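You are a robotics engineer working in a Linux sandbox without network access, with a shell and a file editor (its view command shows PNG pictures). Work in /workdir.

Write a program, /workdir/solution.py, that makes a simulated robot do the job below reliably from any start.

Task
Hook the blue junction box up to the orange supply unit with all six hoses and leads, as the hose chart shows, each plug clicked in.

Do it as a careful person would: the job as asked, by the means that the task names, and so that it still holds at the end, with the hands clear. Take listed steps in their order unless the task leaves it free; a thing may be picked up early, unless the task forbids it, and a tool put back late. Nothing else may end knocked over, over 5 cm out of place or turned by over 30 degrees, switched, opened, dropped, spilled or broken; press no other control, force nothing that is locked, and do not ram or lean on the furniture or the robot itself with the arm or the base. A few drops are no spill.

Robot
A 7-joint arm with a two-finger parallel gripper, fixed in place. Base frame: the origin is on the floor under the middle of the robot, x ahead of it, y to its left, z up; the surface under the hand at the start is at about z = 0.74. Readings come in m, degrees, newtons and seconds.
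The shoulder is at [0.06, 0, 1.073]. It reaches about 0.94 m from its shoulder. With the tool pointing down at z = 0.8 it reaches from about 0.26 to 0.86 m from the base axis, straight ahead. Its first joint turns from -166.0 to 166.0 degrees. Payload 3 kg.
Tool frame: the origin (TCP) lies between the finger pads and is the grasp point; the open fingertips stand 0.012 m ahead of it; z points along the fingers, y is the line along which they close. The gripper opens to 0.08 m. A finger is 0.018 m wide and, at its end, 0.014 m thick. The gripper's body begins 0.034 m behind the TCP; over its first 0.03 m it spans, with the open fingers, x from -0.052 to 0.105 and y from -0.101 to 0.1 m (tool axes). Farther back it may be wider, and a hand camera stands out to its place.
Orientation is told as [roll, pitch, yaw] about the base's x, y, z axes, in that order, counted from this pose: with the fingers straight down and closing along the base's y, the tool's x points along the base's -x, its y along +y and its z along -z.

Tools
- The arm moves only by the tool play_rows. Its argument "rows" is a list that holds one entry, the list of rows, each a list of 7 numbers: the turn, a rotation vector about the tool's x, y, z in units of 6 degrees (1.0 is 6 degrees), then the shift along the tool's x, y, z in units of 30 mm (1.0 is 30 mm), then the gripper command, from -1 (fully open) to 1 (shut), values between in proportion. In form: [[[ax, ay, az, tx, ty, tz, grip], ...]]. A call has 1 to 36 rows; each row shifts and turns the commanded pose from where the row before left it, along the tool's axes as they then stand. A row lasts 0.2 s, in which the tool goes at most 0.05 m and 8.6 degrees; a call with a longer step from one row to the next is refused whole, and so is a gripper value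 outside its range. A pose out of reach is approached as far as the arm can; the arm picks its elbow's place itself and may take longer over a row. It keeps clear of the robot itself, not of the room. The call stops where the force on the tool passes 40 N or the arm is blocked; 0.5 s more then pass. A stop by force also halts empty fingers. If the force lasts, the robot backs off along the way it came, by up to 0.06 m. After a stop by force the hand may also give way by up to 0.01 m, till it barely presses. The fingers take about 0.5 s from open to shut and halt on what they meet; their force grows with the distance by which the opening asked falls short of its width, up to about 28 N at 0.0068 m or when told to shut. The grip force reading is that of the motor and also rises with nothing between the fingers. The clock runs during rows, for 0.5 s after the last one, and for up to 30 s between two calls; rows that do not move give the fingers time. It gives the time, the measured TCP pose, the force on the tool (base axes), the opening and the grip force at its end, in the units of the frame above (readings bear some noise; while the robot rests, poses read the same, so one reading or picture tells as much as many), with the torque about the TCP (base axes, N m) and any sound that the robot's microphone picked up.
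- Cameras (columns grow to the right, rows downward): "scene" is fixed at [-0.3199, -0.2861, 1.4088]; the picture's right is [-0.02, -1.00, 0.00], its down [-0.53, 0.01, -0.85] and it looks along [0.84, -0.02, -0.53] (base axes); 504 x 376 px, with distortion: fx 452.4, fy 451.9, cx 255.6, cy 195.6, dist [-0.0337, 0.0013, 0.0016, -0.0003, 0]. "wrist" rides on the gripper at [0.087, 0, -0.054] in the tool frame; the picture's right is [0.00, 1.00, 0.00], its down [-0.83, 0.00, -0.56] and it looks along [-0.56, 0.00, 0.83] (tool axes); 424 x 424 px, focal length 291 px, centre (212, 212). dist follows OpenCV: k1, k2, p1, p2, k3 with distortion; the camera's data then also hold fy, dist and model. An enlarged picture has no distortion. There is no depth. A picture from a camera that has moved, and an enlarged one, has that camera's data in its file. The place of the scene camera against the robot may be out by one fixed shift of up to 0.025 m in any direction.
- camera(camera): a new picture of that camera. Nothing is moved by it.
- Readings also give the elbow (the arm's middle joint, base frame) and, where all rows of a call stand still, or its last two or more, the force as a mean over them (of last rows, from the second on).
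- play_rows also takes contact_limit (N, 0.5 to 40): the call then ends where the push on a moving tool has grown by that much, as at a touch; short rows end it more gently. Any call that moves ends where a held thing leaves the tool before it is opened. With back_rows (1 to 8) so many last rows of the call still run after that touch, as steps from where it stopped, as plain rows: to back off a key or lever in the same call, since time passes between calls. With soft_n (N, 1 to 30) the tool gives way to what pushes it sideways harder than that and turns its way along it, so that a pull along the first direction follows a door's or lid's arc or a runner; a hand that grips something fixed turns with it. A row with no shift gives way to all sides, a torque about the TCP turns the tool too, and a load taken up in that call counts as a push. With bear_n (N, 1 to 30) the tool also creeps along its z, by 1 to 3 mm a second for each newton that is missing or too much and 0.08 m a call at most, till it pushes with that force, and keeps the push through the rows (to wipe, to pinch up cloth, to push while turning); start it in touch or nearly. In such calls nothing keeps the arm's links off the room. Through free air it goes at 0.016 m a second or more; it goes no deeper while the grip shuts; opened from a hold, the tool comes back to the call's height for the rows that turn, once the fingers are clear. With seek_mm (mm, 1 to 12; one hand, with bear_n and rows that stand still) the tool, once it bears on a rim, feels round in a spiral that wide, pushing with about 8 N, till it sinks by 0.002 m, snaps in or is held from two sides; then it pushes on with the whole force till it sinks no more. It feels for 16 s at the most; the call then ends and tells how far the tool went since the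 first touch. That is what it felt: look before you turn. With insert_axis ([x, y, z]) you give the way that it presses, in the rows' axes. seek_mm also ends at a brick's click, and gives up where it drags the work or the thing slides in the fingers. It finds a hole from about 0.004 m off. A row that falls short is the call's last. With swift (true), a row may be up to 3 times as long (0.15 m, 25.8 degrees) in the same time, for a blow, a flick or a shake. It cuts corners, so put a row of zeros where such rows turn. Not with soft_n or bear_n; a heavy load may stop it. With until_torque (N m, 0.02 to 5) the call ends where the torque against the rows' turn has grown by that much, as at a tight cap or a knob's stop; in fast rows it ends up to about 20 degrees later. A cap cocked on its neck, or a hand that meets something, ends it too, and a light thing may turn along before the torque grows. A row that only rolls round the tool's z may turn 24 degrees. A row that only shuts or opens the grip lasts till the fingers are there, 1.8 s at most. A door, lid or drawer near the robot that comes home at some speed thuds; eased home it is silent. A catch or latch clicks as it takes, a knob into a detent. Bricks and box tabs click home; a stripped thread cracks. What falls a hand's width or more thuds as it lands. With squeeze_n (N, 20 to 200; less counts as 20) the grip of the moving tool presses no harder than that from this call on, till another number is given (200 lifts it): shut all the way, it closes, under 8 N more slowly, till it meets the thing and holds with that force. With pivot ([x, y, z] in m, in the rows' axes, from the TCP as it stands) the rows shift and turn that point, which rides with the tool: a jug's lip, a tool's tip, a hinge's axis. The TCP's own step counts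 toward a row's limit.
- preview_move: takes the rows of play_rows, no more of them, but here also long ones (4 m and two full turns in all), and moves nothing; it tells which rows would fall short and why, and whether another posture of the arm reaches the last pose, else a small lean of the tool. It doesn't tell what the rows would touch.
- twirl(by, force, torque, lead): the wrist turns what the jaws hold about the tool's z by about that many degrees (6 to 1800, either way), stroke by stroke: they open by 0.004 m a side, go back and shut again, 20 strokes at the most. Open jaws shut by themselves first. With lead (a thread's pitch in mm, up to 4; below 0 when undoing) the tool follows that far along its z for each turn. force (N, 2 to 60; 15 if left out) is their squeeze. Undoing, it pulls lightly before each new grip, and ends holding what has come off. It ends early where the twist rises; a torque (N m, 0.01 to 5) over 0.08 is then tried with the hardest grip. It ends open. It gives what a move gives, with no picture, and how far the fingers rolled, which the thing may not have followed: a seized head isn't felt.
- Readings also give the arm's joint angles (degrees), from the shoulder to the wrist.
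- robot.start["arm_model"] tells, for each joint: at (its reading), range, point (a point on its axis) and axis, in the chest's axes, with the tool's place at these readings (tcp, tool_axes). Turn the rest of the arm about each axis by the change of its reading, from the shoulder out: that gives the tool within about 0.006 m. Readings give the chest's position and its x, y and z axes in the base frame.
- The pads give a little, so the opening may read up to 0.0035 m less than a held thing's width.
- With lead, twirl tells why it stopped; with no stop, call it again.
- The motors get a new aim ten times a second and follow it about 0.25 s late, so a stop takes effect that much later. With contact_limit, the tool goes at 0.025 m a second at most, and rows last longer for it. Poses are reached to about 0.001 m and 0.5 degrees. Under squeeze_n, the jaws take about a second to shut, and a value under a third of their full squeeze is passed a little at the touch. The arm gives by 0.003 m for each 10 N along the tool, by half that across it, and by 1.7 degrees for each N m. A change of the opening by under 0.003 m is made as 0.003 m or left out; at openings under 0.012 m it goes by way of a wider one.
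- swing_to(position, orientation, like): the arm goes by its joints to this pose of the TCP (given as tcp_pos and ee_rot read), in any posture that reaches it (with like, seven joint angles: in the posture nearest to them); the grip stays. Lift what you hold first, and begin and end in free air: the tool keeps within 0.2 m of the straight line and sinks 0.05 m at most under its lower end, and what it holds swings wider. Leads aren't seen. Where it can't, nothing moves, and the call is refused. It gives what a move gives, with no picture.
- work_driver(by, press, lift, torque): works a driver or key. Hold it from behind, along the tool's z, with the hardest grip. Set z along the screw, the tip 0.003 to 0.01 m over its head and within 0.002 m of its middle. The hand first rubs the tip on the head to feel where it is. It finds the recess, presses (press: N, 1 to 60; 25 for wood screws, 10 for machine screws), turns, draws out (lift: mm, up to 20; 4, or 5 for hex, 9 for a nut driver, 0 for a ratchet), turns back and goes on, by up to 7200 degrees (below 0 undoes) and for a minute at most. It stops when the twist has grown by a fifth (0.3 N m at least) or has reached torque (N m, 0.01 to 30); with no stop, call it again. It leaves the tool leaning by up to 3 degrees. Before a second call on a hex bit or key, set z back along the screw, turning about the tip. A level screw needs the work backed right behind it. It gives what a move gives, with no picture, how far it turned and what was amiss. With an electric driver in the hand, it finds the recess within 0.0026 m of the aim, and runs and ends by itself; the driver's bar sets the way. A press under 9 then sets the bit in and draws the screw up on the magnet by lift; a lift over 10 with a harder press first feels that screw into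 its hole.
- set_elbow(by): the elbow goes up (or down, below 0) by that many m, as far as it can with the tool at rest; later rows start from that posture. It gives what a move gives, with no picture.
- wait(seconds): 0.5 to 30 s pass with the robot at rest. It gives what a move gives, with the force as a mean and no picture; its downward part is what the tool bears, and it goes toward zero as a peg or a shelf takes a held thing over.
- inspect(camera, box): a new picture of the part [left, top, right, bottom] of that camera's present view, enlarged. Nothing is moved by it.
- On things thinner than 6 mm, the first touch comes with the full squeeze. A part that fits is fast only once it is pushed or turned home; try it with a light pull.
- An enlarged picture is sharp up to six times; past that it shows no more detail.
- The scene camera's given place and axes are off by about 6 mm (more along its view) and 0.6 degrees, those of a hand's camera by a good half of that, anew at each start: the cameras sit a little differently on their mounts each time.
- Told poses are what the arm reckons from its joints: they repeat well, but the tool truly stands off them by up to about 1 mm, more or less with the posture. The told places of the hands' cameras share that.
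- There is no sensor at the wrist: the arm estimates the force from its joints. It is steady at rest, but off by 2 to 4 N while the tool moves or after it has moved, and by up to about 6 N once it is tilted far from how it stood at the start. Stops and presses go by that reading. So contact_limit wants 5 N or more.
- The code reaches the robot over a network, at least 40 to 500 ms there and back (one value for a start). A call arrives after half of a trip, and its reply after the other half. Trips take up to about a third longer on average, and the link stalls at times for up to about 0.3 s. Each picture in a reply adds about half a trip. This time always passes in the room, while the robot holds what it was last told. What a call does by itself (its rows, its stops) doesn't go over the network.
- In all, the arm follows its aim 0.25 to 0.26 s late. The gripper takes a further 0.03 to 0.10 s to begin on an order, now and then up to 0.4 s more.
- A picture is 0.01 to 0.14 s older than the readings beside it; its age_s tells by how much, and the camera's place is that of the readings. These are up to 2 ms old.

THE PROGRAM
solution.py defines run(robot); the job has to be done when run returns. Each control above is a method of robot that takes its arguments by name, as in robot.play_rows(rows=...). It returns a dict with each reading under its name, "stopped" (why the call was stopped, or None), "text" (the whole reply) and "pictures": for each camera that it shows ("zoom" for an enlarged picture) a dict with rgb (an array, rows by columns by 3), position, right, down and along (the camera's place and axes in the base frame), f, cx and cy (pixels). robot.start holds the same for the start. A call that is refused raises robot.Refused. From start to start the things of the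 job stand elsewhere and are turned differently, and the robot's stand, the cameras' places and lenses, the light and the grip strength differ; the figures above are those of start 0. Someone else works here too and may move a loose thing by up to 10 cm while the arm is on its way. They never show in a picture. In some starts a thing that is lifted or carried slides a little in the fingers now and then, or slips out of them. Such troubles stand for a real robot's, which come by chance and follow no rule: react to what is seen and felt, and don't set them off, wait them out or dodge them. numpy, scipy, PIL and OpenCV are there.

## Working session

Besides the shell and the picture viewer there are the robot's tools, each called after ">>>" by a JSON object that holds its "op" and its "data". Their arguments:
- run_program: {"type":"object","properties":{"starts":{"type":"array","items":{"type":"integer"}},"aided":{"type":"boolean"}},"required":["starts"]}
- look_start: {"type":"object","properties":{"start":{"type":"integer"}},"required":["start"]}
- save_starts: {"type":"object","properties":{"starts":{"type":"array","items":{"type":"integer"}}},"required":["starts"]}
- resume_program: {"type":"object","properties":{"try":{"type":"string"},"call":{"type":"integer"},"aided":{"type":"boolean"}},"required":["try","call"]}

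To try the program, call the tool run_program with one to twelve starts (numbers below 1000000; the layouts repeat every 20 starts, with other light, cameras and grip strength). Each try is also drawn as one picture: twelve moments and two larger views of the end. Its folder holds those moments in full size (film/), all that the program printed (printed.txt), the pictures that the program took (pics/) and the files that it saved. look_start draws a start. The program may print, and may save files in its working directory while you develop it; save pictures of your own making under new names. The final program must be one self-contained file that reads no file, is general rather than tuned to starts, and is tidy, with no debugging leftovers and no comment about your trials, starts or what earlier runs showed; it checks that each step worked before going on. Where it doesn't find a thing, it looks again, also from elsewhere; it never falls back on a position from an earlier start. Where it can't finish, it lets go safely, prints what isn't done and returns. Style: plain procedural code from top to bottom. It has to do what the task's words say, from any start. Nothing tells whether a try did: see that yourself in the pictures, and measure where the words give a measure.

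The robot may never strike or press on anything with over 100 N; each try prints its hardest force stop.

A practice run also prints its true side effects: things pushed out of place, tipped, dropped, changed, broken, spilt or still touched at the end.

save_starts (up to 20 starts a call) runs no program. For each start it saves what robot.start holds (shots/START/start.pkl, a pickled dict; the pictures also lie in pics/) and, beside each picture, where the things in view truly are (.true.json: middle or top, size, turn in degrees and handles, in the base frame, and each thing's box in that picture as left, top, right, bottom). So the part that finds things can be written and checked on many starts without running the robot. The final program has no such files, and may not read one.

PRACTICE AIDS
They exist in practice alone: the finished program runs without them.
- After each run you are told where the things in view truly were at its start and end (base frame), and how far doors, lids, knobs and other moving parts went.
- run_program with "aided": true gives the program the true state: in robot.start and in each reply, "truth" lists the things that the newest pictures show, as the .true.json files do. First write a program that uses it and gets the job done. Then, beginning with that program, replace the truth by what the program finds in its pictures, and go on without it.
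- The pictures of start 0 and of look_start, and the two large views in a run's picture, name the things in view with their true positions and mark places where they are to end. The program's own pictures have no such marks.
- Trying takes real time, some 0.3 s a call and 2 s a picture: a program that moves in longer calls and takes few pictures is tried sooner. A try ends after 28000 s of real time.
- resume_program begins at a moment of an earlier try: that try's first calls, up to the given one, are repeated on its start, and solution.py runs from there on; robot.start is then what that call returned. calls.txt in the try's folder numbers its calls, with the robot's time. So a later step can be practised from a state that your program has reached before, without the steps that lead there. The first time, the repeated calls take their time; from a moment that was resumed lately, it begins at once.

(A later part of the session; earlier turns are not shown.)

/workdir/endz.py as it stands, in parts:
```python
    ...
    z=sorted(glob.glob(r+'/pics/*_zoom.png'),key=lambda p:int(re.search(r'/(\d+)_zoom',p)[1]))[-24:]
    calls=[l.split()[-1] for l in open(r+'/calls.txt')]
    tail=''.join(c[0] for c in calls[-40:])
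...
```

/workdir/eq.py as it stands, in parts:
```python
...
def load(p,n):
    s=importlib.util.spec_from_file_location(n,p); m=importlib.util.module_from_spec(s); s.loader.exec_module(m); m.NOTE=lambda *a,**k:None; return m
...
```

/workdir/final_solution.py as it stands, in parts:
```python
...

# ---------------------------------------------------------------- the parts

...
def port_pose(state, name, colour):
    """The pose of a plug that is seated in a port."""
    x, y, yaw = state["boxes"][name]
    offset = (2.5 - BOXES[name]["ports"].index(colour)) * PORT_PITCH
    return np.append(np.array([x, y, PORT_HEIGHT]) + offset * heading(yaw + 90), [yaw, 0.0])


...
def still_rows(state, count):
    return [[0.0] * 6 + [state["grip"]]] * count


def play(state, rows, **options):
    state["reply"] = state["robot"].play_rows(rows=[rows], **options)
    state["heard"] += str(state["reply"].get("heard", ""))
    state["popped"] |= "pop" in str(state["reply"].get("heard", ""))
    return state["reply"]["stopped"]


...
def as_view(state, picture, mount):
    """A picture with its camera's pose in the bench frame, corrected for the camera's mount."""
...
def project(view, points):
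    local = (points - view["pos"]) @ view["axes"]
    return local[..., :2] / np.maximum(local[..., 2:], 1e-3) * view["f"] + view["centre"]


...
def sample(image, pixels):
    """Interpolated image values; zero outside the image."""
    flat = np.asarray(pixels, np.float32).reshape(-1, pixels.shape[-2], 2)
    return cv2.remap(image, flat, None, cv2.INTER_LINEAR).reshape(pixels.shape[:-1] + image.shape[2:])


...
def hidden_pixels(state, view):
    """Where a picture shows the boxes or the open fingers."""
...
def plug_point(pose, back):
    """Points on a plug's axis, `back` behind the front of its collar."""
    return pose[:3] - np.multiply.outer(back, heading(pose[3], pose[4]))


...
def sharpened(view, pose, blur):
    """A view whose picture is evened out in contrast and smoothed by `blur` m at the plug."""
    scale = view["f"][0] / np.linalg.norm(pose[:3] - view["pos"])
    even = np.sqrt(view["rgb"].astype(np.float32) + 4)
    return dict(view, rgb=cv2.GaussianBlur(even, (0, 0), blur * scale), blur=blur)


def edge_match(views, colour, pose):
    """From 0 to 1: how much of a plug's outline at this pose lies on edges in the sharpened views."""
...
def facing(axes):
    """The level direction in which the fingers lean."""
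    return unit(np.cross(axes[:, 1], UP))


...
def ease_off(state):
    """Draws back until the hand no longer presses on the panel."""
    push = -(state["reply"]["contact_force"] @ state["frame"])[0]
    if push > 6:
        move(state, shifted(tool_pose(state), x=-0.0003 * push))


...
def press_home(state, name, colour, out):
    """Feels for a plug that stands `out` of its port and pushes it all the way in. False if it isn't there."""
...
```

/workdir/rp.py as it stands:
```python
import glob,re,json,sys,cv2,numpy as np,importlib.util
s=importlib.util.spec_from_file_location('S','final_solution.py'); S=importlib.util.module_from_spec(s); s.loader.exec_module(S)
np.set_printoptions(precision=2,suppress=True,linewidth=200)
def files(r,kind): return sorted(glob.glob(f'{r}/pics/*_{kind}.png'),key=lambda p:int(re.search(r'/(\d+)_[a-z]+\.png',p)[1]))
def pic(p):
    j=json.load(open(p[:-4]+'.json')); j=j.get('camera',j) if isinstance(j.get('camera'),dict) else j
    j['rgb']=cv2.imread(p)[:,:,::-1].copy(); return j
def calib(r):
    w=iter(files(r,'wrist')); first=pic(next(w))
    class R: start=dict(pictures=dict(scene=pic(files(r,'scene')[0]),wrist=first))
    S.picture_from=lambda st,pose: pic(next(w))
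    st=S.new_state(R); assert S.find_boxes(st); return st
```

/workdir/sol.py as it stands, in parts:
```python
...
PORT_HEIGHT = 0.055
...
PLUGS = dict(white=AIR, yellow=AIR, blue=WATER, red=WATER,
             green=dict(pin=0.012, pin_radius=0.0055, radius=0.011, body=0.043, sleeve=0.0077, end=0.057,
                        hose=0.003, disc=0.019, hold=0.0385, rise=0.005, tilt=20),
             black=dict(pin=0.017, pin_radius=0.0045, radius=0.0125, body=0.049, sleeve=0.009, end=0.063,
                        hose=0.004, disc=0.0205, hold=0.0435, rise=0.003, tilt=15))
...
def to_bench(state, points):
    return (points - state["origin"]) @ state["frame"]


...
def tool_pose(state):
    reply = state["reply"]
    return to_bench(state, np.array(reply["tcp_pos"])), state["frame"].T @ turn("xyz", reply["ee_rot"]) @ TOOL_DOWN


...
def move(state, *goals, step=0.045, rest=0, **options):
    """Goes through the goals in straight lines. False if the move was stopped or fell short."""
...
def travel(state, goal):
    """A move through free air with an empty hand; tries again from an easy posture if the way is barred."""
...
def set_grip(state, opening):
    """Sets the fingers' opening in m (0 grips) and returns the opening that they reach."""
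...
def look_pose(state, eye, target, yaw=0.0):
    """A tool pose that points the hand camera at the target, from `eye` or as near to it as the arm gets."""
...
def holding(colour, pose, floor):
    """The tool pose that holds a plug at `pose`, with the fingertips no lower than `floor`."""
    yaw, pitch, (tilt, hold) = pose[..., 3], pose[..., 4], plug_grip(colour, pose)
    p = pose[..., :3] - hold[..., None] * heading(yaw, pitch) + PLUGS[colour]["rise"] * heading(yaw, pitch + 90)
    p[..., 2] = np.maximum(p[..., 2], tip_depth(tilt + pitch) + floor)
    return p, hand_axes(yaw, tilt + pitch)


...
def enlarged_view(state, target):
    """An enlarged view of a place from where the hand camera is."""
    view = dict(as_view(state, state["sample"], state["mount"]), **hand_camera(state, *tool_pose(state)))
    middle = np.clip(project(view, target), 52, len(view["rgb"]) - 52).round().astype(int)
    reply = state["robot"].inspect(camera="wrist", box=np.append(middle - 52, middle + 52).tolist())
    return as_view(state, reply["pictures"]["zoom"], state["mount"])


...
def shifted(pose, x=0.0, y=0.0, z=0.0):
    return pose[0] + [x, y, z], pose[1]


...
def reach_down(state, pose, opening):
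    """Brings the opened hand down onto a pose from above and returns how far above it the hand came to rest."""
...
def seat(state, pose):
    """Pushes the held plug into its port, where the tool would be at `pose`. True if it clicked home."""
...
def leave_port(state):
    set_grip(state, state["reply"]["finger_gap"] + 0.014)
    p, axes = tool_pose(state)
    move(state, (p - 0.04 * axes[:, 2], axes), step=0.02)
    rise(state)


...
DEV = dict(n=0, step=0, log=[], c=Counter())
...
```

```bash
cd /workdir && cat dv.py | head -70; cat rq.py | head -40; cat p9_dev.py; cat build.sh
```

```text
import pickle,cv2,numpy as np,json,time
from sol import *
from mont import mont
np.set_printoptions(precision=4,suppress=True,linewidth=160)
PAL=np.array([[0,200,0],[0,0,255],[255,255,255],[200,0,200],[255,80,0],[0,220,255]],float)
def paint(cl): return (cl@PAL).clip(0,255).astype(np.uint8)
def load(s,run='010'):
    d=pickle.load(open(f'runs/{run}_start{s}/survey.pkl','rb')); return d['state'],d['pics']
def truth(s,st):
    import glob
    out=[]
    for f in sorted(glob.glob(f'shots/{s%20}/pics/*.true.json')):
        for t in json.load(open(f))['things']:
            if t['name'].endswith('plug'):
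                p=to_bench(st,np.array(t['centre']))
                if all(np.linalg.norm(p-q[1])>0.003 for q in out): out.append((t['name'].split()[0],p,t['yaw']+90-yaw_of(st['frame'][:,0]),t['tilt']))
    return out
def log(run): return pickle.load(open(f'runs/{run}/log.pkl','rb'))
def scn(run,k):
    d=pickle.load(open(f'runs/{run}/scene{k:02d}.pkl','rb')); return d['state'],d['scene'],d['n']
def cams(L,a,b): return [(i,L[i][2]) for i in range(a,min(b,len(L))) if L[i][0]=='camera']
def vpaint(v): 
    im=paint(np.dstack([v['classes'][c] for c in COLOURS])); im[v['clear']==0]=60; return im
def overlay(v,c,pose,im=None,k=1):
    im=v['rgb'][:,:,::-1].copy() if im is None else im
    z=PLUGS[c]; a=heading(pose[3],pose[4]); l=heading(pose[3]+90); u=np.cross(a,l); t=np.linspace(0,2*np.pi,24)
    for s,r in ((-z['pin'],z['pin_radius']),(0,z['radius']),(COLLAR,z['radius']),(z['body'],z['radius']),(z['end'],z['hose'])):
        cv2.polylines(im,[((project(v,plug_point(pose,s)+r*(np.outer(np.cos(t),l)+np.outer(np.sin(t),u)))*k+(k-1)/2)*16).astype(np.int32)],True,(255,255,0),1,cv2.LINE_AA,4)
    return im
def true_plug(st,reply,c,near):
    T=[t for t in reply.get('truth',[]) if t['name']==c+' plug']
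    T=[(to_bench(st,np.array(t['centre'])),t['yaw']+90-yaw_of(st['frame'][:,0]),t['tilt']-90,t['size']) for t in T]
    T=[t for t in T if np.linalg.norm(t[0]-near)<0.04]
    return T[0] if T else None
from rp import *
from scipy.optimize import minimize
from multiprocessing import Pool
def one(r):
    st=calib(r); z=files(r,'zoom'); z=z[-24:] if '214' not in r else z[-36:-12]
    txt=''
    for b,name in enumerate(S.BOXES):
        txt+=f'{r[-3:]} {name[:3]} '
        for k,c in enumerate(S.COLOURS):
            port=S.port_pose(st,name,c)
            views=[S.sharpened(S.as_view(st,pic(z[12*b+6*v+k]),st['mount']),port,0.0005) for v in (0,1)]
            trials=np.arange(-0.002,0.015,0.00025)
            m=[S.edge_match(views,c,np.append(S.plug_point(port,o),port[3:])) for o in trials]
            p,q=S.refine_plug([S.as_view(st,pic(z[12*b+6*v+k]),st['mount']) for v in (0,1)],c,np.append(S.plug_point(port,trials[np.argmax(m)]),port[3:]))
            d=p-port
            txt+='%s %5.2f(%.2f) [%4.1f y%3.0f p%3.0f] '%(c[:2],trials[np.argmax(m)]*1e3,max(m),-d[0]*1e3,d[3],d[4])
        txt+='\n'
    return txt
print(''.join(Pool(4).map(one,sorted(glob.glob('runs/026_*')))))


import pickle, os, time
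np.set_printoptions(precision=3, suppress=True, linewidth=200)
def say(*a):
    with open('notes.txt','a') as f: print(*a,file=f)
PAL = np.array([[0,200,0],[0,0,255],[255,255,255],[200,0,200],[255,80,0],[0,220,255]], float)
DEV = dict(n=0, step=0, log=[], c=Counter())
def top_px(p): return np.stack([(0.55-p[...,1])*1000, (0.03-p[...,0])*1000], -1)
def draw_plug_top(im, c, pose, col):
    z=PLUGS[c]; l=heading(pose[3]+90)*z['radius']; a,b=plug_point(pose,0.0),plug_point(pose,z['body'])
    cv2.polylines(im,[top_px(np.array([a+l,b+l,b-l,a-l,plug_point(pose,-z['pin'])])).astype(np.int32)],True,col,1)
def SCENE(state, scene):
    DEV['step'] += 1; DEV['state'] = state
    im=np.full((400,1100,3),70,np.uint8)
    for x in (0,-0.35): cv2.line(im,(0,int((0.03-x)*1000)),(5000,int((0.03-x)*1000)),(0,0,0),1)
    for k,c in enumerate(COLOURS):
        for p in scene['points'][c]: cv2.circle(im,tuple(top_px(p).astype(int).tolist()),1,tuple(PAL[k]),-1)
    for p in scene['plugs']: draw_plug_top(im,p['colour'],p['pose'],tuple(PAL[COLOURS.index(p['colour'])]))
    for n,c in state['seated']: draw_plug_top(im,c,port_pose(state,n,c),tuple(PAL[COLOURS.index(c)]))
    cv2.putText(im,str(DEV['step']),(3,22),0,0.8,(255,255,0),2)
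    DEV['im']=im; cv2.imwrite('top%02d.png'%DEV['step'],im)
    pickle.dump(dict(state={k:v for k,v in state.items() if k not in ('robot','sample')},scene={k:v for k,v in scene.items() if k!='views'},n=DEV['n']),open('scene%02d.pkl'%DEV['step'],'wb'))
    say('--- step',DEV['step'],'call',DEV['n'],'t',state['reply']['time_s'],'plugs',sum(not p['hidden'] for p in scene['plugs']),'seated',len(state['seated']))
def NOTE(*a, show=None):
    def f(v):
        if isinstance(v,dict): return ' '.join('%s=%s'%(k,f(x)) for k,x in v.items())
        return '%.4g'%v if isinstance(v,(float,np.floating)) else str(v)
    say(' ',' '.join(map(f,a))); DEV['c'][a[0]]+=1
    if show:
        im=DEV['im']; pinch,goal,target=show
        for pose,g,col in ([((pinch['p'],hand_axes(pinch['yaw'],pinch['tilt'])),pinch['opening'],(255,255,0))] if pinch else [])+[(goal,0.08 if a[0]=='rake' else 0.02,(120,200,255))]:
            for pts in hand_points(g):
                for p in placed(pts,*pose): cv2.circle(im,tuple(top_px(p).astype(int).tolist()),1,col,-1)
        if target is not None: draw_plug_top(im,a[1],target,(120,200,255))
        cv2.putText(im,'%s %s'%a[:2],(50,22),0,0.7,(255,255,0),2); cv2.imwrite('top%02d.png'%DEV['step'],im)
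class Logged:
    def __init__(s,r): s.r=r; s.start=r.start; s.Refused=r.Refused; DEV['log'].append(('start',{},r.start))
    def __getattr__(s,name):
        def call(**k):
            DEV['n']+=1
            try: out=getattr(s.r,name)(**k)
            except s.Refused as e:
                say('  REFUSED',DEV['n'],name,e); DEV['log'].append((name,k,str(e))); raise
            DEV['log'].append((name,k,out))
            if out.get('stopped') and not any(w in str(out['stopped']) for w in ('as was asked','it sank','snap')): say('  STOP',DEV['n'],name,out['stopped'][:80],out.get('contact_force'))
            if out.get('heard') and out['heard']!='snap': say('  HEARD',DEV['n'],out['heard'])
            return out
        return call
_run=run
def run(robot):
    t=time.time()
    try: _run(Logged(robot))
    finally:
        say('--- step',DEV['step'],'call',DEV['n'],'t',DEV['state']['reply']['time_s'],'plugs',12-len(DEV['state']['seated']),'seated',len(DEV['state']['seated']))
        pickle.dump(DEV['log'],open('log.pkl','wb')); print('real',int(time.time()-t),'steps',DEV['step'],{k:v for k,v in DEV['c'].items() if k in ('shift','pull','rake','FAILED','NO WAY','HOOKED','SNAG','UNWIND')})
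#!/bin/bash
cd /workdir; cat p1_base.py p2_see.py p3_plan.py p4_act.py p9_dev.py > sol.py; cp sol.py solution.py
```

```bash
cd /workdir && cat > rsv.py <<'E'
# rsv.py RUN first last : top-down orthophotos of each survey of a final-file run
from rp import *
r='runs/'+sys.argv[1]; a,b=int(sys.argv[2]),int(sys.argv[3])
st=calib(r)
calls=[l.split() for l in open(r+'/calls.txt') if l.split()[0].isdigit()]
w=files(r,'wrist')[1:]
cam=[(int(c[0]),float(c[1])) for c in calls if c[-1]=='camera']
assert len(cam)==len(w),(len(cam),len(w))
groups=[]
for (n,t),f in zip(cam,w):
    if groups and n-groups[-1][-1][0]<=2: groups[-1].append((n,t,f))
    else: groups.append([(n,t,f)])
X,Y=np.meshgrid(np.arange(0.03,-0.42,-0.001),np.arange(0.55,-0.55,-0.001),indexing='ij'); P=np.stack([X,Y,0*X+0.004],-1)
ims=[]
for k,g in enumerate(groups):
    print(k,g[0][0],g[0][1],len(g))
    if not a<=k<=b: continue
    best=np.full(X.shape,9e9); im=np.zeros(X.shape+(3,),np.uint8)
    for n,t,f in g:
        v=S.as_view(st,pic(f),st['mount']); px=S.project(v,P)
        hid=S.sample((~S.hidden_pixels(st,v)).astype(np.float32),px)>0.99
        d=np.where(hid,np.linalg.norm(P[...,:2]-v['pos'][:2],axis=-1),9e9)
        m=d<best; im[m]=S.sample(v['rgb'],px)[m]; best[m]=d[m]
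    im=np.clip(255*(im[:,:,::-1]/255.)**0.7,0,255).astype(np.uint8).copy()
    cv2.putText(im,'%d call %d t %d'%(k,g[0][0],g[0][1]),(3,22),0,0.7,(255,255,0),2); ims.append(cv2.resize(im,None,fx=0.7,fy=0.7,interpolation=cv2.INTER_AREA))
if len(ims)%2: ims.append(ims[0]*0)
cv2.imwrite('v/m.png',np.vstack([np.hstack(ims[i:i+2]) for i in range(0,len(ims),2)]))
E
python3 rsv.py 032_start258 14 23
```

```text
0 2 2.8 8
1 20 32.7 6
2 44 100.3 6
3 68 164.1 6
4 92 222.4 6
5 116 282.7 6
6 149 348.7 6
7 173 407.1 6
8 207 478.1 6
9 231 536.3 6
10 264 605.6 6
11 297 671.9 6
12 321 731.0 6
13 345 789.3 6
14 369 845.3 6
15 393 904.4 6
16 417 963.5 6
17 441 1023.2 6
18 474 1088.2 6
19 498 1147.8 6
20 531 1214.3 6
21 555 1274.6 10
22 596 1361.1 10
23 637 1444.0 10
24 678 1532.8 10
25 719 1618.8 10
26 766 1685.0 10
27 813 1751.4 10
28 860 1816.8 10
```

View /workdir/v/m.png

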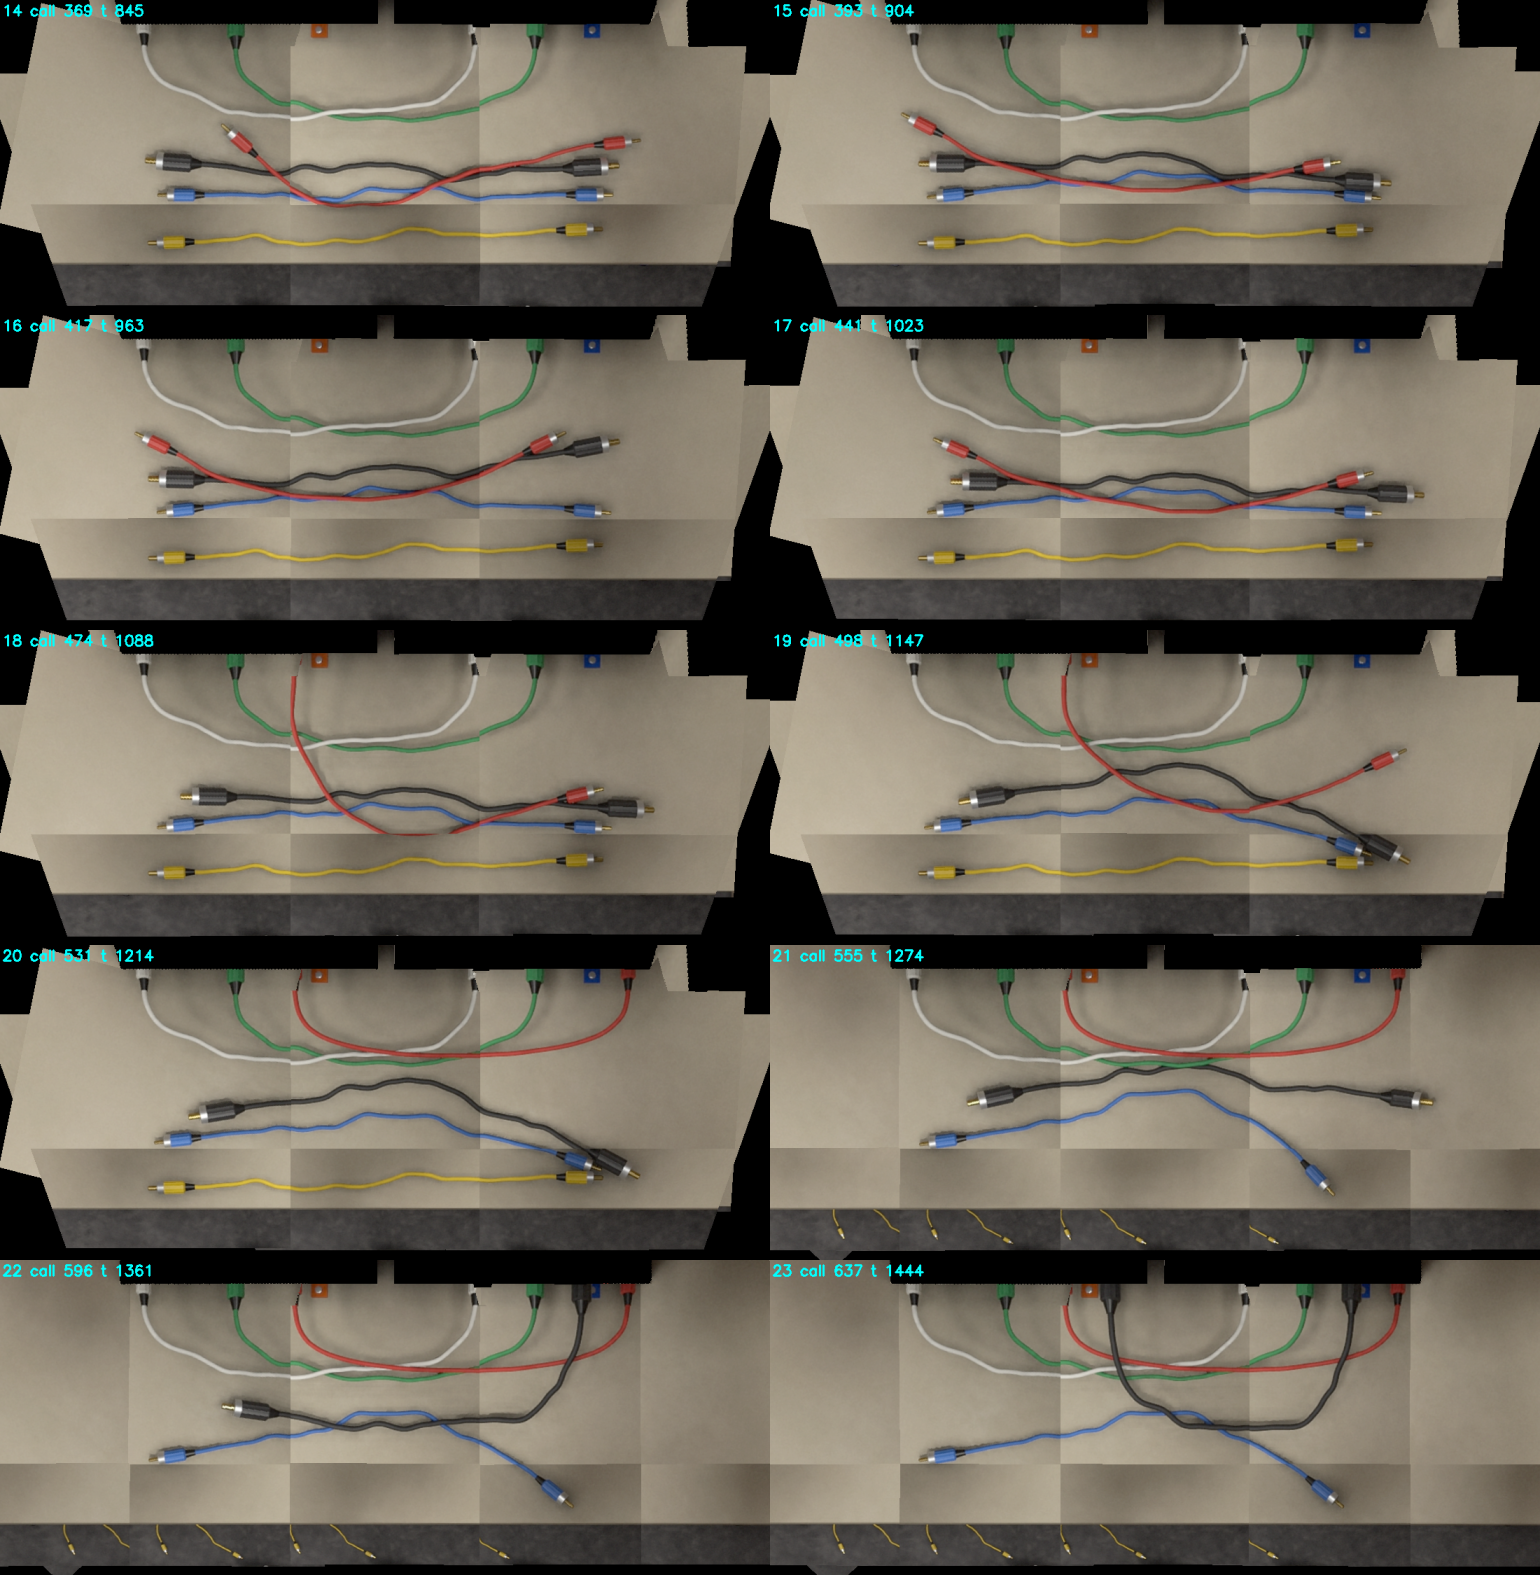

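```bash
cd /workdir && mkdir -p old/v32 && cp p1_base.py p2_see.py p3_plan.py p4_act.py final_solution.py old/v32/ && cp final_solution.py old/final_031.py
sed -n 538,558p runs/032_start258/calls.txt
cat > solution.py <<'E'
import numpy as np
def run(robot):
    def show(tag, r):
        print(tag, {k: r.get(k) for k in ("tcp_pos", "ee_rot", "finger_gap", "contact_force", "heard", "stopped")})
        robot.camera(camera="wrist"); robot.inspect(camera="scene", box=[170, 200, 330, 320])
    show("down", robot.start)
    show("shut", robot.play_rows(rows=[[[0, 0, 0, 0, 0, 0, 1]] * 2]))
    show("wait", robot.wait(seconds=2))
    show("up", robot.play_rows(rows=[[[0, 0, 0, 0, 0, -0.7, 1]] * 2]))
    show("up", robot.play_rows(rows=[[[0, 0, 0, 0, 0, -0.7, 1]] * 2]))
E
```

```text
538 1225.8 s play_rows
539 1226.1 s camera
540 1228.7 s play_rows
541 1229.1 s camera
542 1238.0 s play_rows
543 1239.5 s play_rows
544 1241.2 s play_rows
545 1242.7 s play_rows
546 1244.8 s play_rows
547 1246.8 s play_rows
548 1253.4 s play_rows
549 1255.0 s play_rows
550 1257.0 s play_rows
551 1258.7 s play_rows
552 1267.8 s play_rows
553 1269.2 s play_rows
554 1274.3 s play_rows
555 1274.6 s camera
556 1277.2 s play_rows
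557 1277.6 s camera
558 1280.4 s play_rows
```

>>> {"op": "resume_program", "data": {"try": "032_start258", "call": 546}}

```text
start 258: the program ran to its end; ended at 1258 s after 14 calls; force stops 0; side effects: hk yellow a on the floor; hk yellow b on the floor; hk black lead is still touched; picture: runs/033_start258/film.png
truly, at the start (base frame, m): white air hose middle [0.349, 0.533, 0.748]; white plug middle [0.192, 0.777, 0.748], turned 31.0 degrees; white plug middle [0.501, 0.288, 0.749], turned 17.0 degrees; yellow gas hose middle [0.243, 0.333, 0.744]; yellow plug middle [0.031, 0.532, 0.748], turned 47.0 degrees; yellow plug middle [0.455, 0.133, 0.748], turned 47.0 degrees; green control lead middle [0.481, 0.48, 0.744]; green plug middle [0.288, 0.699, 0.75], turned 36.0 degrees; green plug middle [0.69, 0.278, 0.75], turned 47.0 degrees; blue water hose middle [0.296, 0.367, 0.744]; blue plug middle [0.09, 0.573, 0.748], turned 45.0 degrees; blue plug middle [0.502, 0.161, 0.748], turned 45.0 degrees; red water hose middle [0.449, 0.404, 0.748]; red plug middle [0.232, 0.598, 0.748], turned 48.0 degrees; red plug middle [0.662, 0.207, 0.748], turned -133.0 degrees; black welding lead middle [0.329, 0.4, 0.745]
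truly, at the end (base frame, m): white air hose middle [0.312, 0.538, 0.779]; white plug middle [0.22, 0.764, 0.795], turned -45.0 degrees; white plug middle [0.534, 0.449, 0.795], turned -47.0 degrees; yellow gas hose middle [-0.05, 0.344, 0.005]; yellow plug middle [0.174, 0.233, 0.008], turned 83.0 degrees; yellow plug middle [-0.022, 0.512, 0.01], turned -67.0 degrees; green control lead middle [0.388, 0.46, 0.772]; green plug middle [0.297, 0.683, 0.794], turned -40.0 degrees; green plug middle [0.612, 0.368, 0.795], turned -47.0 degrees; blue water hose middle [0.302, 0.403, 0.744]; blue plug middle [0.42, 0.161, 0.748], turned -1.0 degrees; red water hose middle [0.47, 0.384, 0.784]; red plug middle [0.379, 0.606, 0.795], turned 136.0 degrees; red plug middle [0.694, 0.291, 0.795], turned 135.0 degrees; black welding lead middle [0.4, 0.339, 0.774]; black plug middle [0.395, 0.096, 0.806], turned -138.0 degrees
down {'tcp_pos': [0.4768, 0.1919, 0.7548], 'ee_rot': [0.3, -24.7, 46.0], 'finger_gap': 0.07, 'contact_force': [0.1, -1.8, 1.2], 'heard': None, 'stopped': None}
shut {'tcp_pos': [0.4765, 0.1921, 0.7551], 'ee_rot': [0.4, -24.9, 46.4], 'finger_gap': 0.0071, 'contact_force': [2.1, 0.3, 3.0], 'heard': 'thud, thud', 'stopped': None}
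wait {'tcp_pos': [0.4766, 0.1921, 0.7551], 'ee_rot': [0.4, -24.9, 46.3], 'finger_gap': 0.0071, 'contact_force': [2.0, 0.3, 3.1], 'heard': None, 'stopped': None}
up {'tcp_pos': [0.4646, 0.1792, 0.7929], 'ee_rot': [0.0, -24.7, 46.0], 'finger_gap': 0.0071, 'contact_force': [0.5, -0.6, -2.0], 'heard': None, 'stopped': None}
up {'tcp_pos': [0.4517, 0.1663, 0.8308], 'ee_rot': [0.1, -24.6, 46.0], 'finger_gap': 0.0071, 'contact_force': [-0.7, -0.8, -2.6], 'heard': None, 'stopped': None}
```

```bash
cd /workdir && cp final_solution.py solution.py && ls -d runs/033* && ls runs/033*/pics | grep png | head -20
```

```text
runs/033_start258
603_wrist.png
604_zoom.png
606_wrist.png
607_zoom.png
609_wrist.png
610_zoom.png
612_wrist.png
613_zoom.png
616_wrist.png
617_zoom.png
```

```bash
cd /workdir && python3 -c "
import cv2,numpy as np
d='runs/033_start258/pics/'
ims=[cv2.resize(cv2.imread(d+f),(560,560)) for f in ('603_wrist.png','606_wrist.png')]
cv2.imwrite('v/m.png',np.clip(255*(np.hstack(ims)/255.)**0.7,0,255).astype(np.uint8))"
```

```text
(no output)
```

View /workdir/v/m.png

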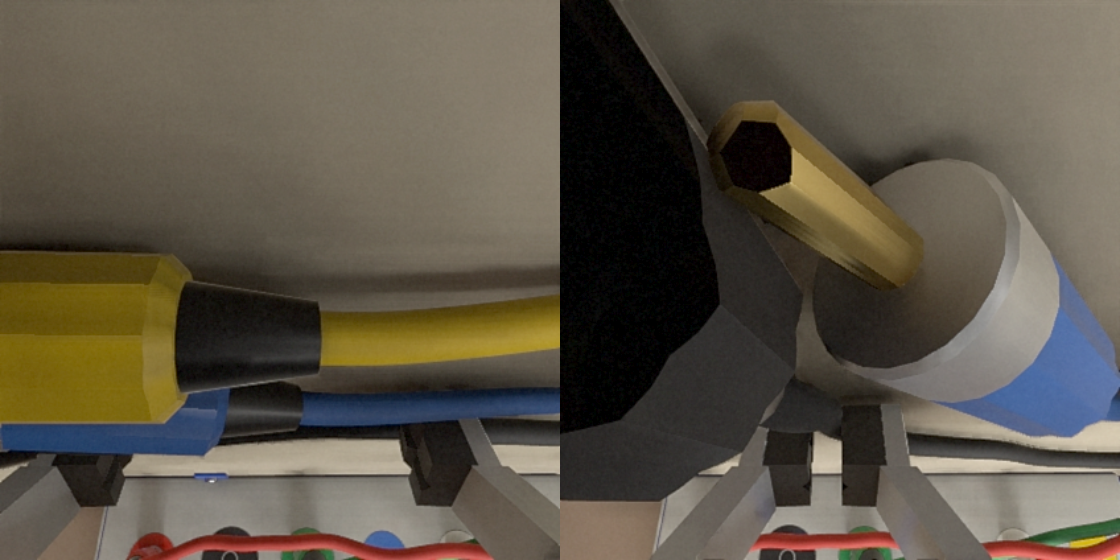

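```bash
cd /workdir
cat > rz.py <<'E'
# rz.py NNN : depth (mm out), pitch of each plug in the last check of each box of final-file runs
from rp import *
from multiprocessing import Pool
def one(r):
    st=calib(r); z=files(r,'zoom')[-48:]; txt=''
    best={}
    for f in z:
        v=S.as_view(st,pic(f),st['mount']); mid=np.array(v['rgb'].shape[1::-1])/2
        d={e:np.linalg.norm(S.project(v,S.plug_point(S.port_pose(st,*e),0.02))-mid) for e in S.ENDS}
        e=min(d,key=d.get)
        if d[e]<120: best.setdefault(e,[]).append(v)
    for name in S.BOXES:
        txt+=f'{r[-3:]} {name[:3]} '
        for c in S.COLOURS:
            if len(best.get((name,c),[]))<2: txt+=c[:3]+' ------------- '; continue
            port=S.port_pose(st,name,c); vs=best[name,c][-2:]
            views=[S.sharpened(v,port,0.0005) for v in vs]
            trials=np.arange(-0.002,0.015,0.00025)
            m=[S.edge_match(views,c,np.append(S.plug_point(port,o),port[3:])) for o in trials]
            txt+='%s %5.2f(%.2f)   '%(c[:3],trials[np.argmax(m)]*1e3,max(m))
        txt+='\n'
    return txt
print(''.join(Pool(4).map(one,sorted(sum((glob.glob(f'runs/{a}_*') for a in sys.argv[1:]),[])))))
E
python3 rz.py 031 032; tail -3 runs/032_start259/calls.txt; cat x4.py | head -30
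```

```text
240 sup gre  0.25(0.27)   red  0.00(0.39)   whi -0.25(0.29)   bla  0.00(0.42)   blu -0.25(0.51)   yel -0.25(0.56)   
240 jun gre -0.50(0.45)   red -0.25(0.37)   whi  0.00(0.38)   bla -0.50(0.48)   blu -0.50(0.56)   yel  0.00(0.59)   
241 sup gre  0.50(0.47)   red  0.50(0.46)   whi  0.25(0.31)   bla  0.50(0.54)   blu  0.50(0.54)   yel  0.50(0.56)   
241 jun gre  0.75(0.53)   red  0.75(0.57)   whi  0.50(0.50)   bla  0.75(0.54)   blu  0.50(0.57)   yel  0.50(0.59)   
242 sup gre  0.00(0.48)   red  0.00(0.55)   whi  0.00(0.32)   bla  0.50(0.55)   blu  0.00(0.55)   yel  0.25(0.56)   
242 jun gre -0.25(0.45)   red -0.75(0.55)   whi -0.25(0.44)   bla -0.50(0.51)   blu -0.25(0.58)   yel -0.25(0.61)   
243 sup gre -0.50(0.45)   red  0.00(0.40)   whi -0.50(0.33)   bla  0.25(0.54)   blu -0.50(0.52)   yel -0.25(0.55)   
243 jun gre -0.50(0.50)   red -0.50(0.49)   whi -0.25(0.45)   bla -0.25(0.41)   blu -0.50(0.54)   yel -0.25(0.55)   
244 sup gre -0.75(0.45)   red -0.75(0.42)   whi -0.50(0.28)   bla -0.50(0.51)   blu -0.75(0.53)   yel -0.50(0.53)   
244 jun gre -0.75(0.52)   red -1.00(0.58)   whi -0.75(0.50)   bla -1.00(0.52)   blu -0.75(0.55)   yel -0.75(0.57)   
245 sup gre -0.75(0.50)   red -0.50(0.46)   whi -0.75(0.30)   bla -0.50(0.55)   blu -0.75(0.54)   yel -1.00(0.55)   
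245 jun gre  0.00(0.35)   red -0.50(0.46)   whi -0.75(0.33)   bla -0.25(0.44)   blu -0.50(0.55)   yel -0.50(0.55)   
246 sup gre -1.00(0.30)   red -1.25(0.40)   whi -1.25(0.29)   bla -1.50(0.51)   blu -1.25(0.46)   yel -1.00(0.51)   
246 jun gre -1.25(0.47)   red -1.25(0.35)   whi -1.50(0.46)   bla -1.25(0.44)   blu -1.25(0.54)   yel -1.00(0.57)   
247 sup gre  1.75(0.26)   red  1.00(0.38)   whi  0.75(0.24)   bla  0.75(0.53)   blu  1.00(0.46)   yel  1.25(0.29)   
247 jun gre  0.25(0.53)   red  0.50(0.45)   whi  0.50(0.48)   bla  0.25(0.52)   blu  0.50(0.53)   yel  0.25(0.54)   
248 sup gre -0.75(0.53)   red -0.75(0.57)   whi -0.75(0.42)   bla -1.00(0.56)   blu -0.75(0.52)   yel -0.50(0.55)   
248 jun gre -1.00(0.41)   red -1.25(0.41)   whi -0.25(0.34)   bla -1.25(0.41)   blu -0.75(0.40)   yel -0.75(0.44)   
249 sup gre -0.50(0.31)   red -0.50(0.40)   whi -1.50(0.43)   bla -0.25(0.46)   blu -1.00(0.53)   yel -1.00(0.55)   
249 jun gre -0.25(0.46)   red  0.25(0.35)   whi -0.25(0.45)   bla  0.00(0.43)   blu -0.25(0.52)   yel -0.50(0.46)   
250 sup gre -0.25(0.49)   red  0.00(0.37)   whi -0.25(0.47)   bla -0.25(0.54)   blu  0.25(0.52)   yel -0.25(0.57)   
250 jun gre  1.25(0.36)   red  0.00(0.53)   whi  0.25(0.46)   bla  0.25(0.51)   blu  0.00(0.57)   yel  0.25(0.62)   
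251 sup gre -0.50(0.46)   red -0.25(0.52)   whi -0.25(0.26)   bla  0.00(0.55)   blu -0.50(0.53)   yel -0.50(0.56)   
251 jun gre -1.00(0.53)   red -1.00(0.48)   whi -1.00(0.48)   bla -0.75(0.48)   blu -0.75(0.54)   yel -1.00(0.59)   
252 sup gre  0.50(0.31)   red  0.00(0.55)   whi -0.50(0.45)   bla  0.00(0.56)   blu  0.00(0.56)   yel -0.25(0.57)   
252 jun gre -0.25(0.46)   red -0.25(0.42)   whi  0.25(0.37)   bla -0.25(0.53)   blu  0.00(0.59)   yel  0.00(0.61)   
253 sup gre -0.75(0.49)   red -0.75(0.54)   whi -1.00(0.33)   bla -1.00(0.55)   blu -0.75(0.54)   yel -0.50(0.56)   
253 jun gre -0.75(0.51)   red -0.75(0.42)   whi -0.75(0.48)   bla -0.75(0.45)   blu -0.75(0.56)   yel -0.75(0.58)   
254 sup gre  0.50(0.46)   red -0.25(0.54)   whi -0.50(0.48)   bla -0.25(0.53)   blu  0.00(0.44)   yel -0.25(0.49)   
254 jun gre  1.25(0.31)   red  0.75(0.45)   whi  0.75(0.34)   bla  0.75(0.51)   blu  0.50(0.52)   yel  0.50(0.56)   
255 sup gre -0.50(0.50)   red -0.25(0.39)   whi -0.75(0.30)   bla -0.25(0.55)   blu -0.25(0.53)   yel -0.25(0.56)   
255 jun gre -0.50(0.52)   red -0.50(0.48)   whi -0.75(0.47)   bla -0.50(0.52)   blu -0.50(0.55)   yel -0.50(0.57)   
256 sup gre  0.25(0.31)   red  0.00(0.45)   whi -0.50(0.25)   bla  0.25(0.51)   blu -0.25(0.51)   yel  0.75(0.37)   
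256 jun gre  0.25(0.35)   red -0.75(0.38)   whi -0.75(0.43)   bla -0.50(0.37)   blu -0.75(0.54)   yel -0.25(0.41)   
257 sup gre  0.25(0.48)   red  0.00(0.53)   whi  0.50(0.24)   bla  0.00(0.48)   blu  0.25(0.51)   yel  0.50(0.52)   
257 jun gre  0.50(0.44)   red  0.75(0.38)   whi  0.50(0.46)   bla  0.75(0.44)   blu  0.75(0.54)   yel  0.50(0.56)   
258 sup gre  1.50(0.38)   red  1.25(0.43)   whi  0.75(0.27)   bla  1.25(0.51)   blu  1.00(0.49)   yel ------------- 
258 jun gre  0.50(0.51)   red  0.25(0.55)   whi  0.75(0.45)   bla  0.50(0.52)   blu  0.25(0.54)   yel ------------- 
259 sup gre -0.25(0.24)   red -0.75(0.33)   whi -2.00(0.28)   bla  0.00(0.33)   blu -0.75(0.33)   yel -1.50(0.38)   
259 jun gre  0.00(0.39)   red  0.25(0.51)   whi  0.00(0.48)   bla  0.25(0.44)   blu  0.00(0.41)   yel -0.25(0.36)   

669 1293.1 s inspect
670 1294.8 s play_rows
671 1299.2 s swing_to
def go(state):
    for name, colour, out in (("supply", "yellow", 0.006), ("supply", "white", 0.009), ("junction", "black", 0.011), ("junction", "green", 0.006)):
        pose = holding(colour, port_pose(state, name, colour), 0)
        say('down', reach_down(state, pose, 2 * PLUGS[colour]["radius"] + 0.012))
        say('gap', set_grip(state, 0))
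        move(state, shifted(pose, x=-out), step=0.002)
        say('pulled', (tool_pose(state)[0] - pose[0]) * 1000, state['reply']['contact_force'], state['heard'])
        leave_port(state)
    connect_all(state)
    unwind(state)
```

```bash
cd /workdir && ./build.sh && cat > res3.py <<'E'
# res3.py RUN x.py : dev build resumed from a final-file run; x.py defines go(state); all ends count as seated
from rp import *
import pickle,base64
st=calib('runs/'+sys.argv[1]); st.pop('robot'); st.pop('reply'); st['seated']=set(S.ENDS); st['sample']['rgb']=None
open('solution.py','w').write(open('sol.py').read()+open(sys.argv[2]).read()+f'''
import base64
def _run(robot):
    state=pickle.loads(base64.b64decode({base64.b64encode(pickle.dumps(st))!r}))
    state['sample']['rgb']=np.zeros((424,424,3),np.uint8)
    state.update(robot=robot,reply=robot.start); DEV['state']=state
    go(state)
''')
E
cat > x7.py <<'E'

def tell(state, tag, name, colour):
    port = port_pose(state, name, colour)
    middle = np.append(state["boxes"][name][:2], PORT_HEIGHT)
    travel(state, look_pose(state, middle + [-0.16, -0.06, 0.28], middle - [0.03, 0, 0]))
    r = state["robot"].camera(camera="wrist"); enlarged_view(state, plug_point(port, 0.02))
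    for t in r.get("truth", []):
        p = to_bench(state, np.array(t.get("centre", [0, 0, 0])))
        if t["name"] == colour + " plug":
            print(tag, ((p - port[:3]) * 1000).round(1), {k: v for k, v in t.items() if k in ("yaw", "tilt", "centre")})
def go(state):
    name, colour = "supply", "green"
    tell(state, "before", name, colour)
    pose = holding(colour, port_pose(state, name, colour), 0)
    print('down', reach_down(state, shifted(pose, x=-0.001), 2 * PLUGS[colour]["radius"] + 0.012), 'gap', set_grip(state, 0))
    state["heard"] = ""
    for k in range(7):
        move(state, shifted(pose, x=-0.001 - 0.001 * k), rest=2)
        print('pull', k, ((tool_pose(state)[0] - pose[0]) * 1000).round(1), (state['reply']['contact_force'] @ state['frame']).round(1), state['heard'])
    seat(state, pose); print(state['heard'])
    leave_port(state)
    tell(state, "after", name, colour)
E
python3 res3.py 032_start259 x7.py
```

```text
(no output)
```

>>> {"op": "resume_program", "data": {"try": "032_start259", "call": 671, "aided": true}}

```text
start 259: the program ran to its end; ended at 1353 s after 26 calls; force stops 0; side effects: none; picture: runs/034_start259/film.png
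truly, at the start (base frame, m): white air hose middle [0.563, 0.2, 0.744]; white plug middle [0.563, 0.491, 0.748], turned 0.0 degrees; white plug middle [0.563, -0.091, 0.748], turned 0.0 degrees; yellow gas hose middle [0.423, 0.163, 0.744]; yellow plug middle [0.44, 0.454, 0.748], turned -3.0 degrees; yellow plug middle [0.406, -0.127, 0.748], turned -3.0 degrees; green control lead middle [0.669, 0.155, 0.744]; green plug middle [0.681, 0.447, 0.75], turned -2.0 degrees; green plug middle [0.656, -0.137, 0.75], turned -2.0 degrees; blue water hose middle [0.469, 0.246, 0.744]; blue plug middle [0.471, 0.538, 0.748], turned 0.0 degrees; blue plug middle [0.469, -0.045, 0.748], turned 0.0 degrees; red water hose middle [0.618, 0.251, 0.744]; red plug middle [0.63, 0.542, 0.748], turned -2.0 degrees; red plug middle [0.606, -0.041, 0.748], turned -2.0 degrees; black welding lead middle [0.515, 0.2, 0.745]
truly, at the end (base frame, m): white air hose middle [0.602, 0.315, 0.776]; white plug middle [0.696, 0.535, 0.795], turned -88.0 degrees; white plug middle [0.696, 0.09, 0.795], turned 89.0 degrees; yellow gas hose middle [0.566, 0.311, 0.769]; yellow plug middle [0.696, 0.479, 0.795], turned -89.0 degrees; yellow plug middle [0.696, 0.145, 0.795], turned 90.0 degrees; green control lead middle [0.602, 0.199, 0.771]; green plug middle [0.693, 0.423, 0.795], turned -89.0 degrees; green plug middle [0.693, -0.023, 0.795], turned 90.0 degrees; blue water hose middle [0.566, 0.2, 0.771]; blue plug middle [0.696, 0.367, 0.795], turned -89.0 degrees; blue plug middle [0.696, 0.033, 0.795], turned 91.0 degrees; red water hose middle [0.603, 0.089, 0.775]; red plug middle [0.696, 0.311, 0.795], turned -88.0 degrees; red plug middle [0.696, -0.134, 0.795], turned 90.0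 degrees; black welding lead middle [0.558, 0.087, 0.765]
before [-23.2  -1.8  -0.7] {'centre': [0.692, 0.422, 0.794], 'yaw': -82.0, 'tilt': 93}
before [ -22.6 -446.8    0.3] {'centre': [0.693, -0.023, 0.795], 'yaw': 90.0, 'tilt': 90}
down 4.6106324333147763e-05 gap 0.0196
pull 0 [-1.2 -0.9 -0.3] [-1.1 -1.6 -1.7] 
pull 1 [-1.3 -0.8 -0.4] [ 1.1 -1.2 -1.7] 
pull 2 [-1.3 -0.7 -0.5] [ 4.7 -0.5 -2.4] 
pull 3 [-2.4 -0.7 -0.2] [ 9.4 -0.9 -4.4] 
pull 4 [-4.5 -0.6  0.2] [ 9.7 -1.4 -4.1] 
pull 5 [-8.2 -0.7 -0.1] [ 3.5 -3.8 -1.6] 
pull 6 [-8.2 -0.6 -0.2] [-2.1 -6.4 -0.8] 

after [-22.2  -0.8   0.3] {'centre': [0.693, 0.423, 0.795], 'yaw': -89.0, 'tilt': 90}
after [ -22.6 -446.8    0.3] {'centre': [0.693, -0.023, 0.795], 'yaw': 90.0, 'tilt': 90}
real 49 steps 0 {}
```

```bash
cd /workdir && cp final_solution.py solution.py
```

```text
(no output)
```

```bash
cd /workdir && grep -l "pulled" runs/*/notes.txt; for f in $(grep -l "pulled" runs/*/notes.txt); do echo $f; grep -i "pulled\|HEARD" $f | cut -c1-150 | head -12; done; python3 - <<'E'
import pickle,numpy as np
L=pickle.load(open('runs/034_start259/log.pkl','rb'))
for i,(n,k,o) in enumerate(L):
    if n=='play_rows' and i>15: print(i,{a:b for a,b in k.items() if a!='rows'},o['tcp_pos'],o['contact_force'],o.get('heard'),str(o['stopped'])[:70])
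E
```

```text
runs/021_start136/notes.txt
runs/023_start136/notes.txt
runs/024_start136/notes.txt
runs/025_start136/notes.txt
runs/021_start136/notes.txt
pulled [-7.713 -0.355  0.012] [3.6, -0.1, 1.3] snap
pulled [-10.038   0.324  -0.288] [4.9, -1.9, -0.6] snap
pulled [-7.144 -0.076 -0.488] [4.3, -2.2, -0.5] snap
runs/023_start136/notes.txt
pulled [-2.413 -0.455  0.412] [9.6, 0.1, 1.3] snap
pulled [-7.513 -0.355 -0.388] [3.5, -2.9, -1.2] snap
pulled [-10.338   0.424  -0.288] [5.1, -1.4, 0.4] snap
pulled [-2.444  0.225 -0.488] [8.6, -2.2, 0.7] snap
  HEARD 47 pop
pulled [-29.369  -0.276   0.212] [0.8, 1.2, -1.6] snappop
  HEARD 871 pop
runs/024_start136/notes.txt
pulled [-2.413 -0.455  0.412] [9.6, 0.1, 1.3] snap
pulled [-7.513 -0.355 -0.388] [3.5, -2.9, -1.2] snap
pulled [-9.938  0.224 -0.288] [5.2, -1.3, 0.5] snap
pulled [-1.944  0.225 -0.388] [9.7, -3.2, 0.8] snap
runs/025_start136/notes.txt
pulled [-2.413 -0.455  0.412] [9.6, 0.1, 1.3] snap
pulled [-7.513 -0.355 -0.388] [3.5, -2.9, -1.2] snap
pulled [-9.938  0.224 -0.288] [5.2, -1.3, 0.5] snap
pulled [-1.944  0.225 -0.388] [9.7, -3.2, 0.8] snap
16 {} [0.6685, 0.4232, 0.7995] [-2.1, -6.4, -0.8] None None
17 {'contact_limit': 8} [0.6701, 0.4237, 0.7998] [-0.3, 1.3, -0.3] None stopped in row 3: the force on the tool changed by as much as was aske
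18 {'contact_limit': 26} [0.6756, 0.4239, 0.7999] [-5.1, -2.4, 3.6] None stopped in row 14: the force on the tool changed by as much as was ask
19 {'bear_n': 26, 'seek_mm': 7, 'insert_axis': [-0.9396926207859084, 7.161630649484287e-21, 0.3420201433256687]} [0.6759, 0.424, 0.8017] [-6.0, -3.8, -9.6] None None
20 {'contact_limit': 26} [0.6759, 0.4237, 0.8013] [-1.5, -1.6, 1.7] None stopped in row 10: the force on the tool changed by as much as was ask
21 {} [0.6762, 0.4237, 0.8007] [0.7, -0.2, 0.4] None None
22 {} [0.6631, 0.4244, 0.8391] [-0.6, 0.4, 0.2] None None
23 {} [0.6484, 0.4245, 0.9593] [-1.2, -0.4, -0.6] None None
24 {} [0.6322, 0.3534, 1.0086] [-1.3, 0.3, -0.7] None None
```

```bash
cd /workdir
python3 - <<'E'
s=open('x7.py').read().split('def go(state)')[0].replace('if t["name"] == colour + " plug":','if t["name"] == colour + " plug" and abs(p[1]-port[1])<0.03:')
open('x8.py','w').write(s+'''def go(state):
    name, colour = "supply", "green"
    pose = holding(colour, port_pose(state, name, colour), 0)
    tell(state, "before", name, colour)
    press_home(state, name, colour, 0.001)
    tell(state, "pressed", name, colour)
    state["robot"].wait(seconds=30); tell(state, "30 s", name, colour)
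    reach_down(state, pose, 2 * PLUGS[colour]["radius"] + 0.012); set_grip(state, 0)
    play(state, still_rows(state, 10), bear_n=26, insert_axis=(pose[1].T @ facing(pose[1])).tolist(), seek_mm=7)
    ease_off(state); leave_port(state)
    tell(state, "wiggled", name, colour)
    for k in range(3): state["robot"].wait(seconds=30)
    tell(state, "90 s", name, colour)
    reach_down(state, pose, 2 * PLUGS[colour]["radius"] + 0.012); set_grip(state, 0)
    move(state, shifted(pose, x=-0.004), step=0.002); move(state, shifted(pose, x=-0.008), step=0.002)
    move(state, shifted(pose, x=0.012), step=0.0012, contact_limit=30)
    ease_off(state); leave_port(state)
    tell(state, "reseated", name, colour)
    for k in range(3): state["robot"].wait(seconds=30)
    tell(state, "90 s", name, colour)
''')
E
python3 res3.py 032_start259 x8.py
```

```text
(no output)
```

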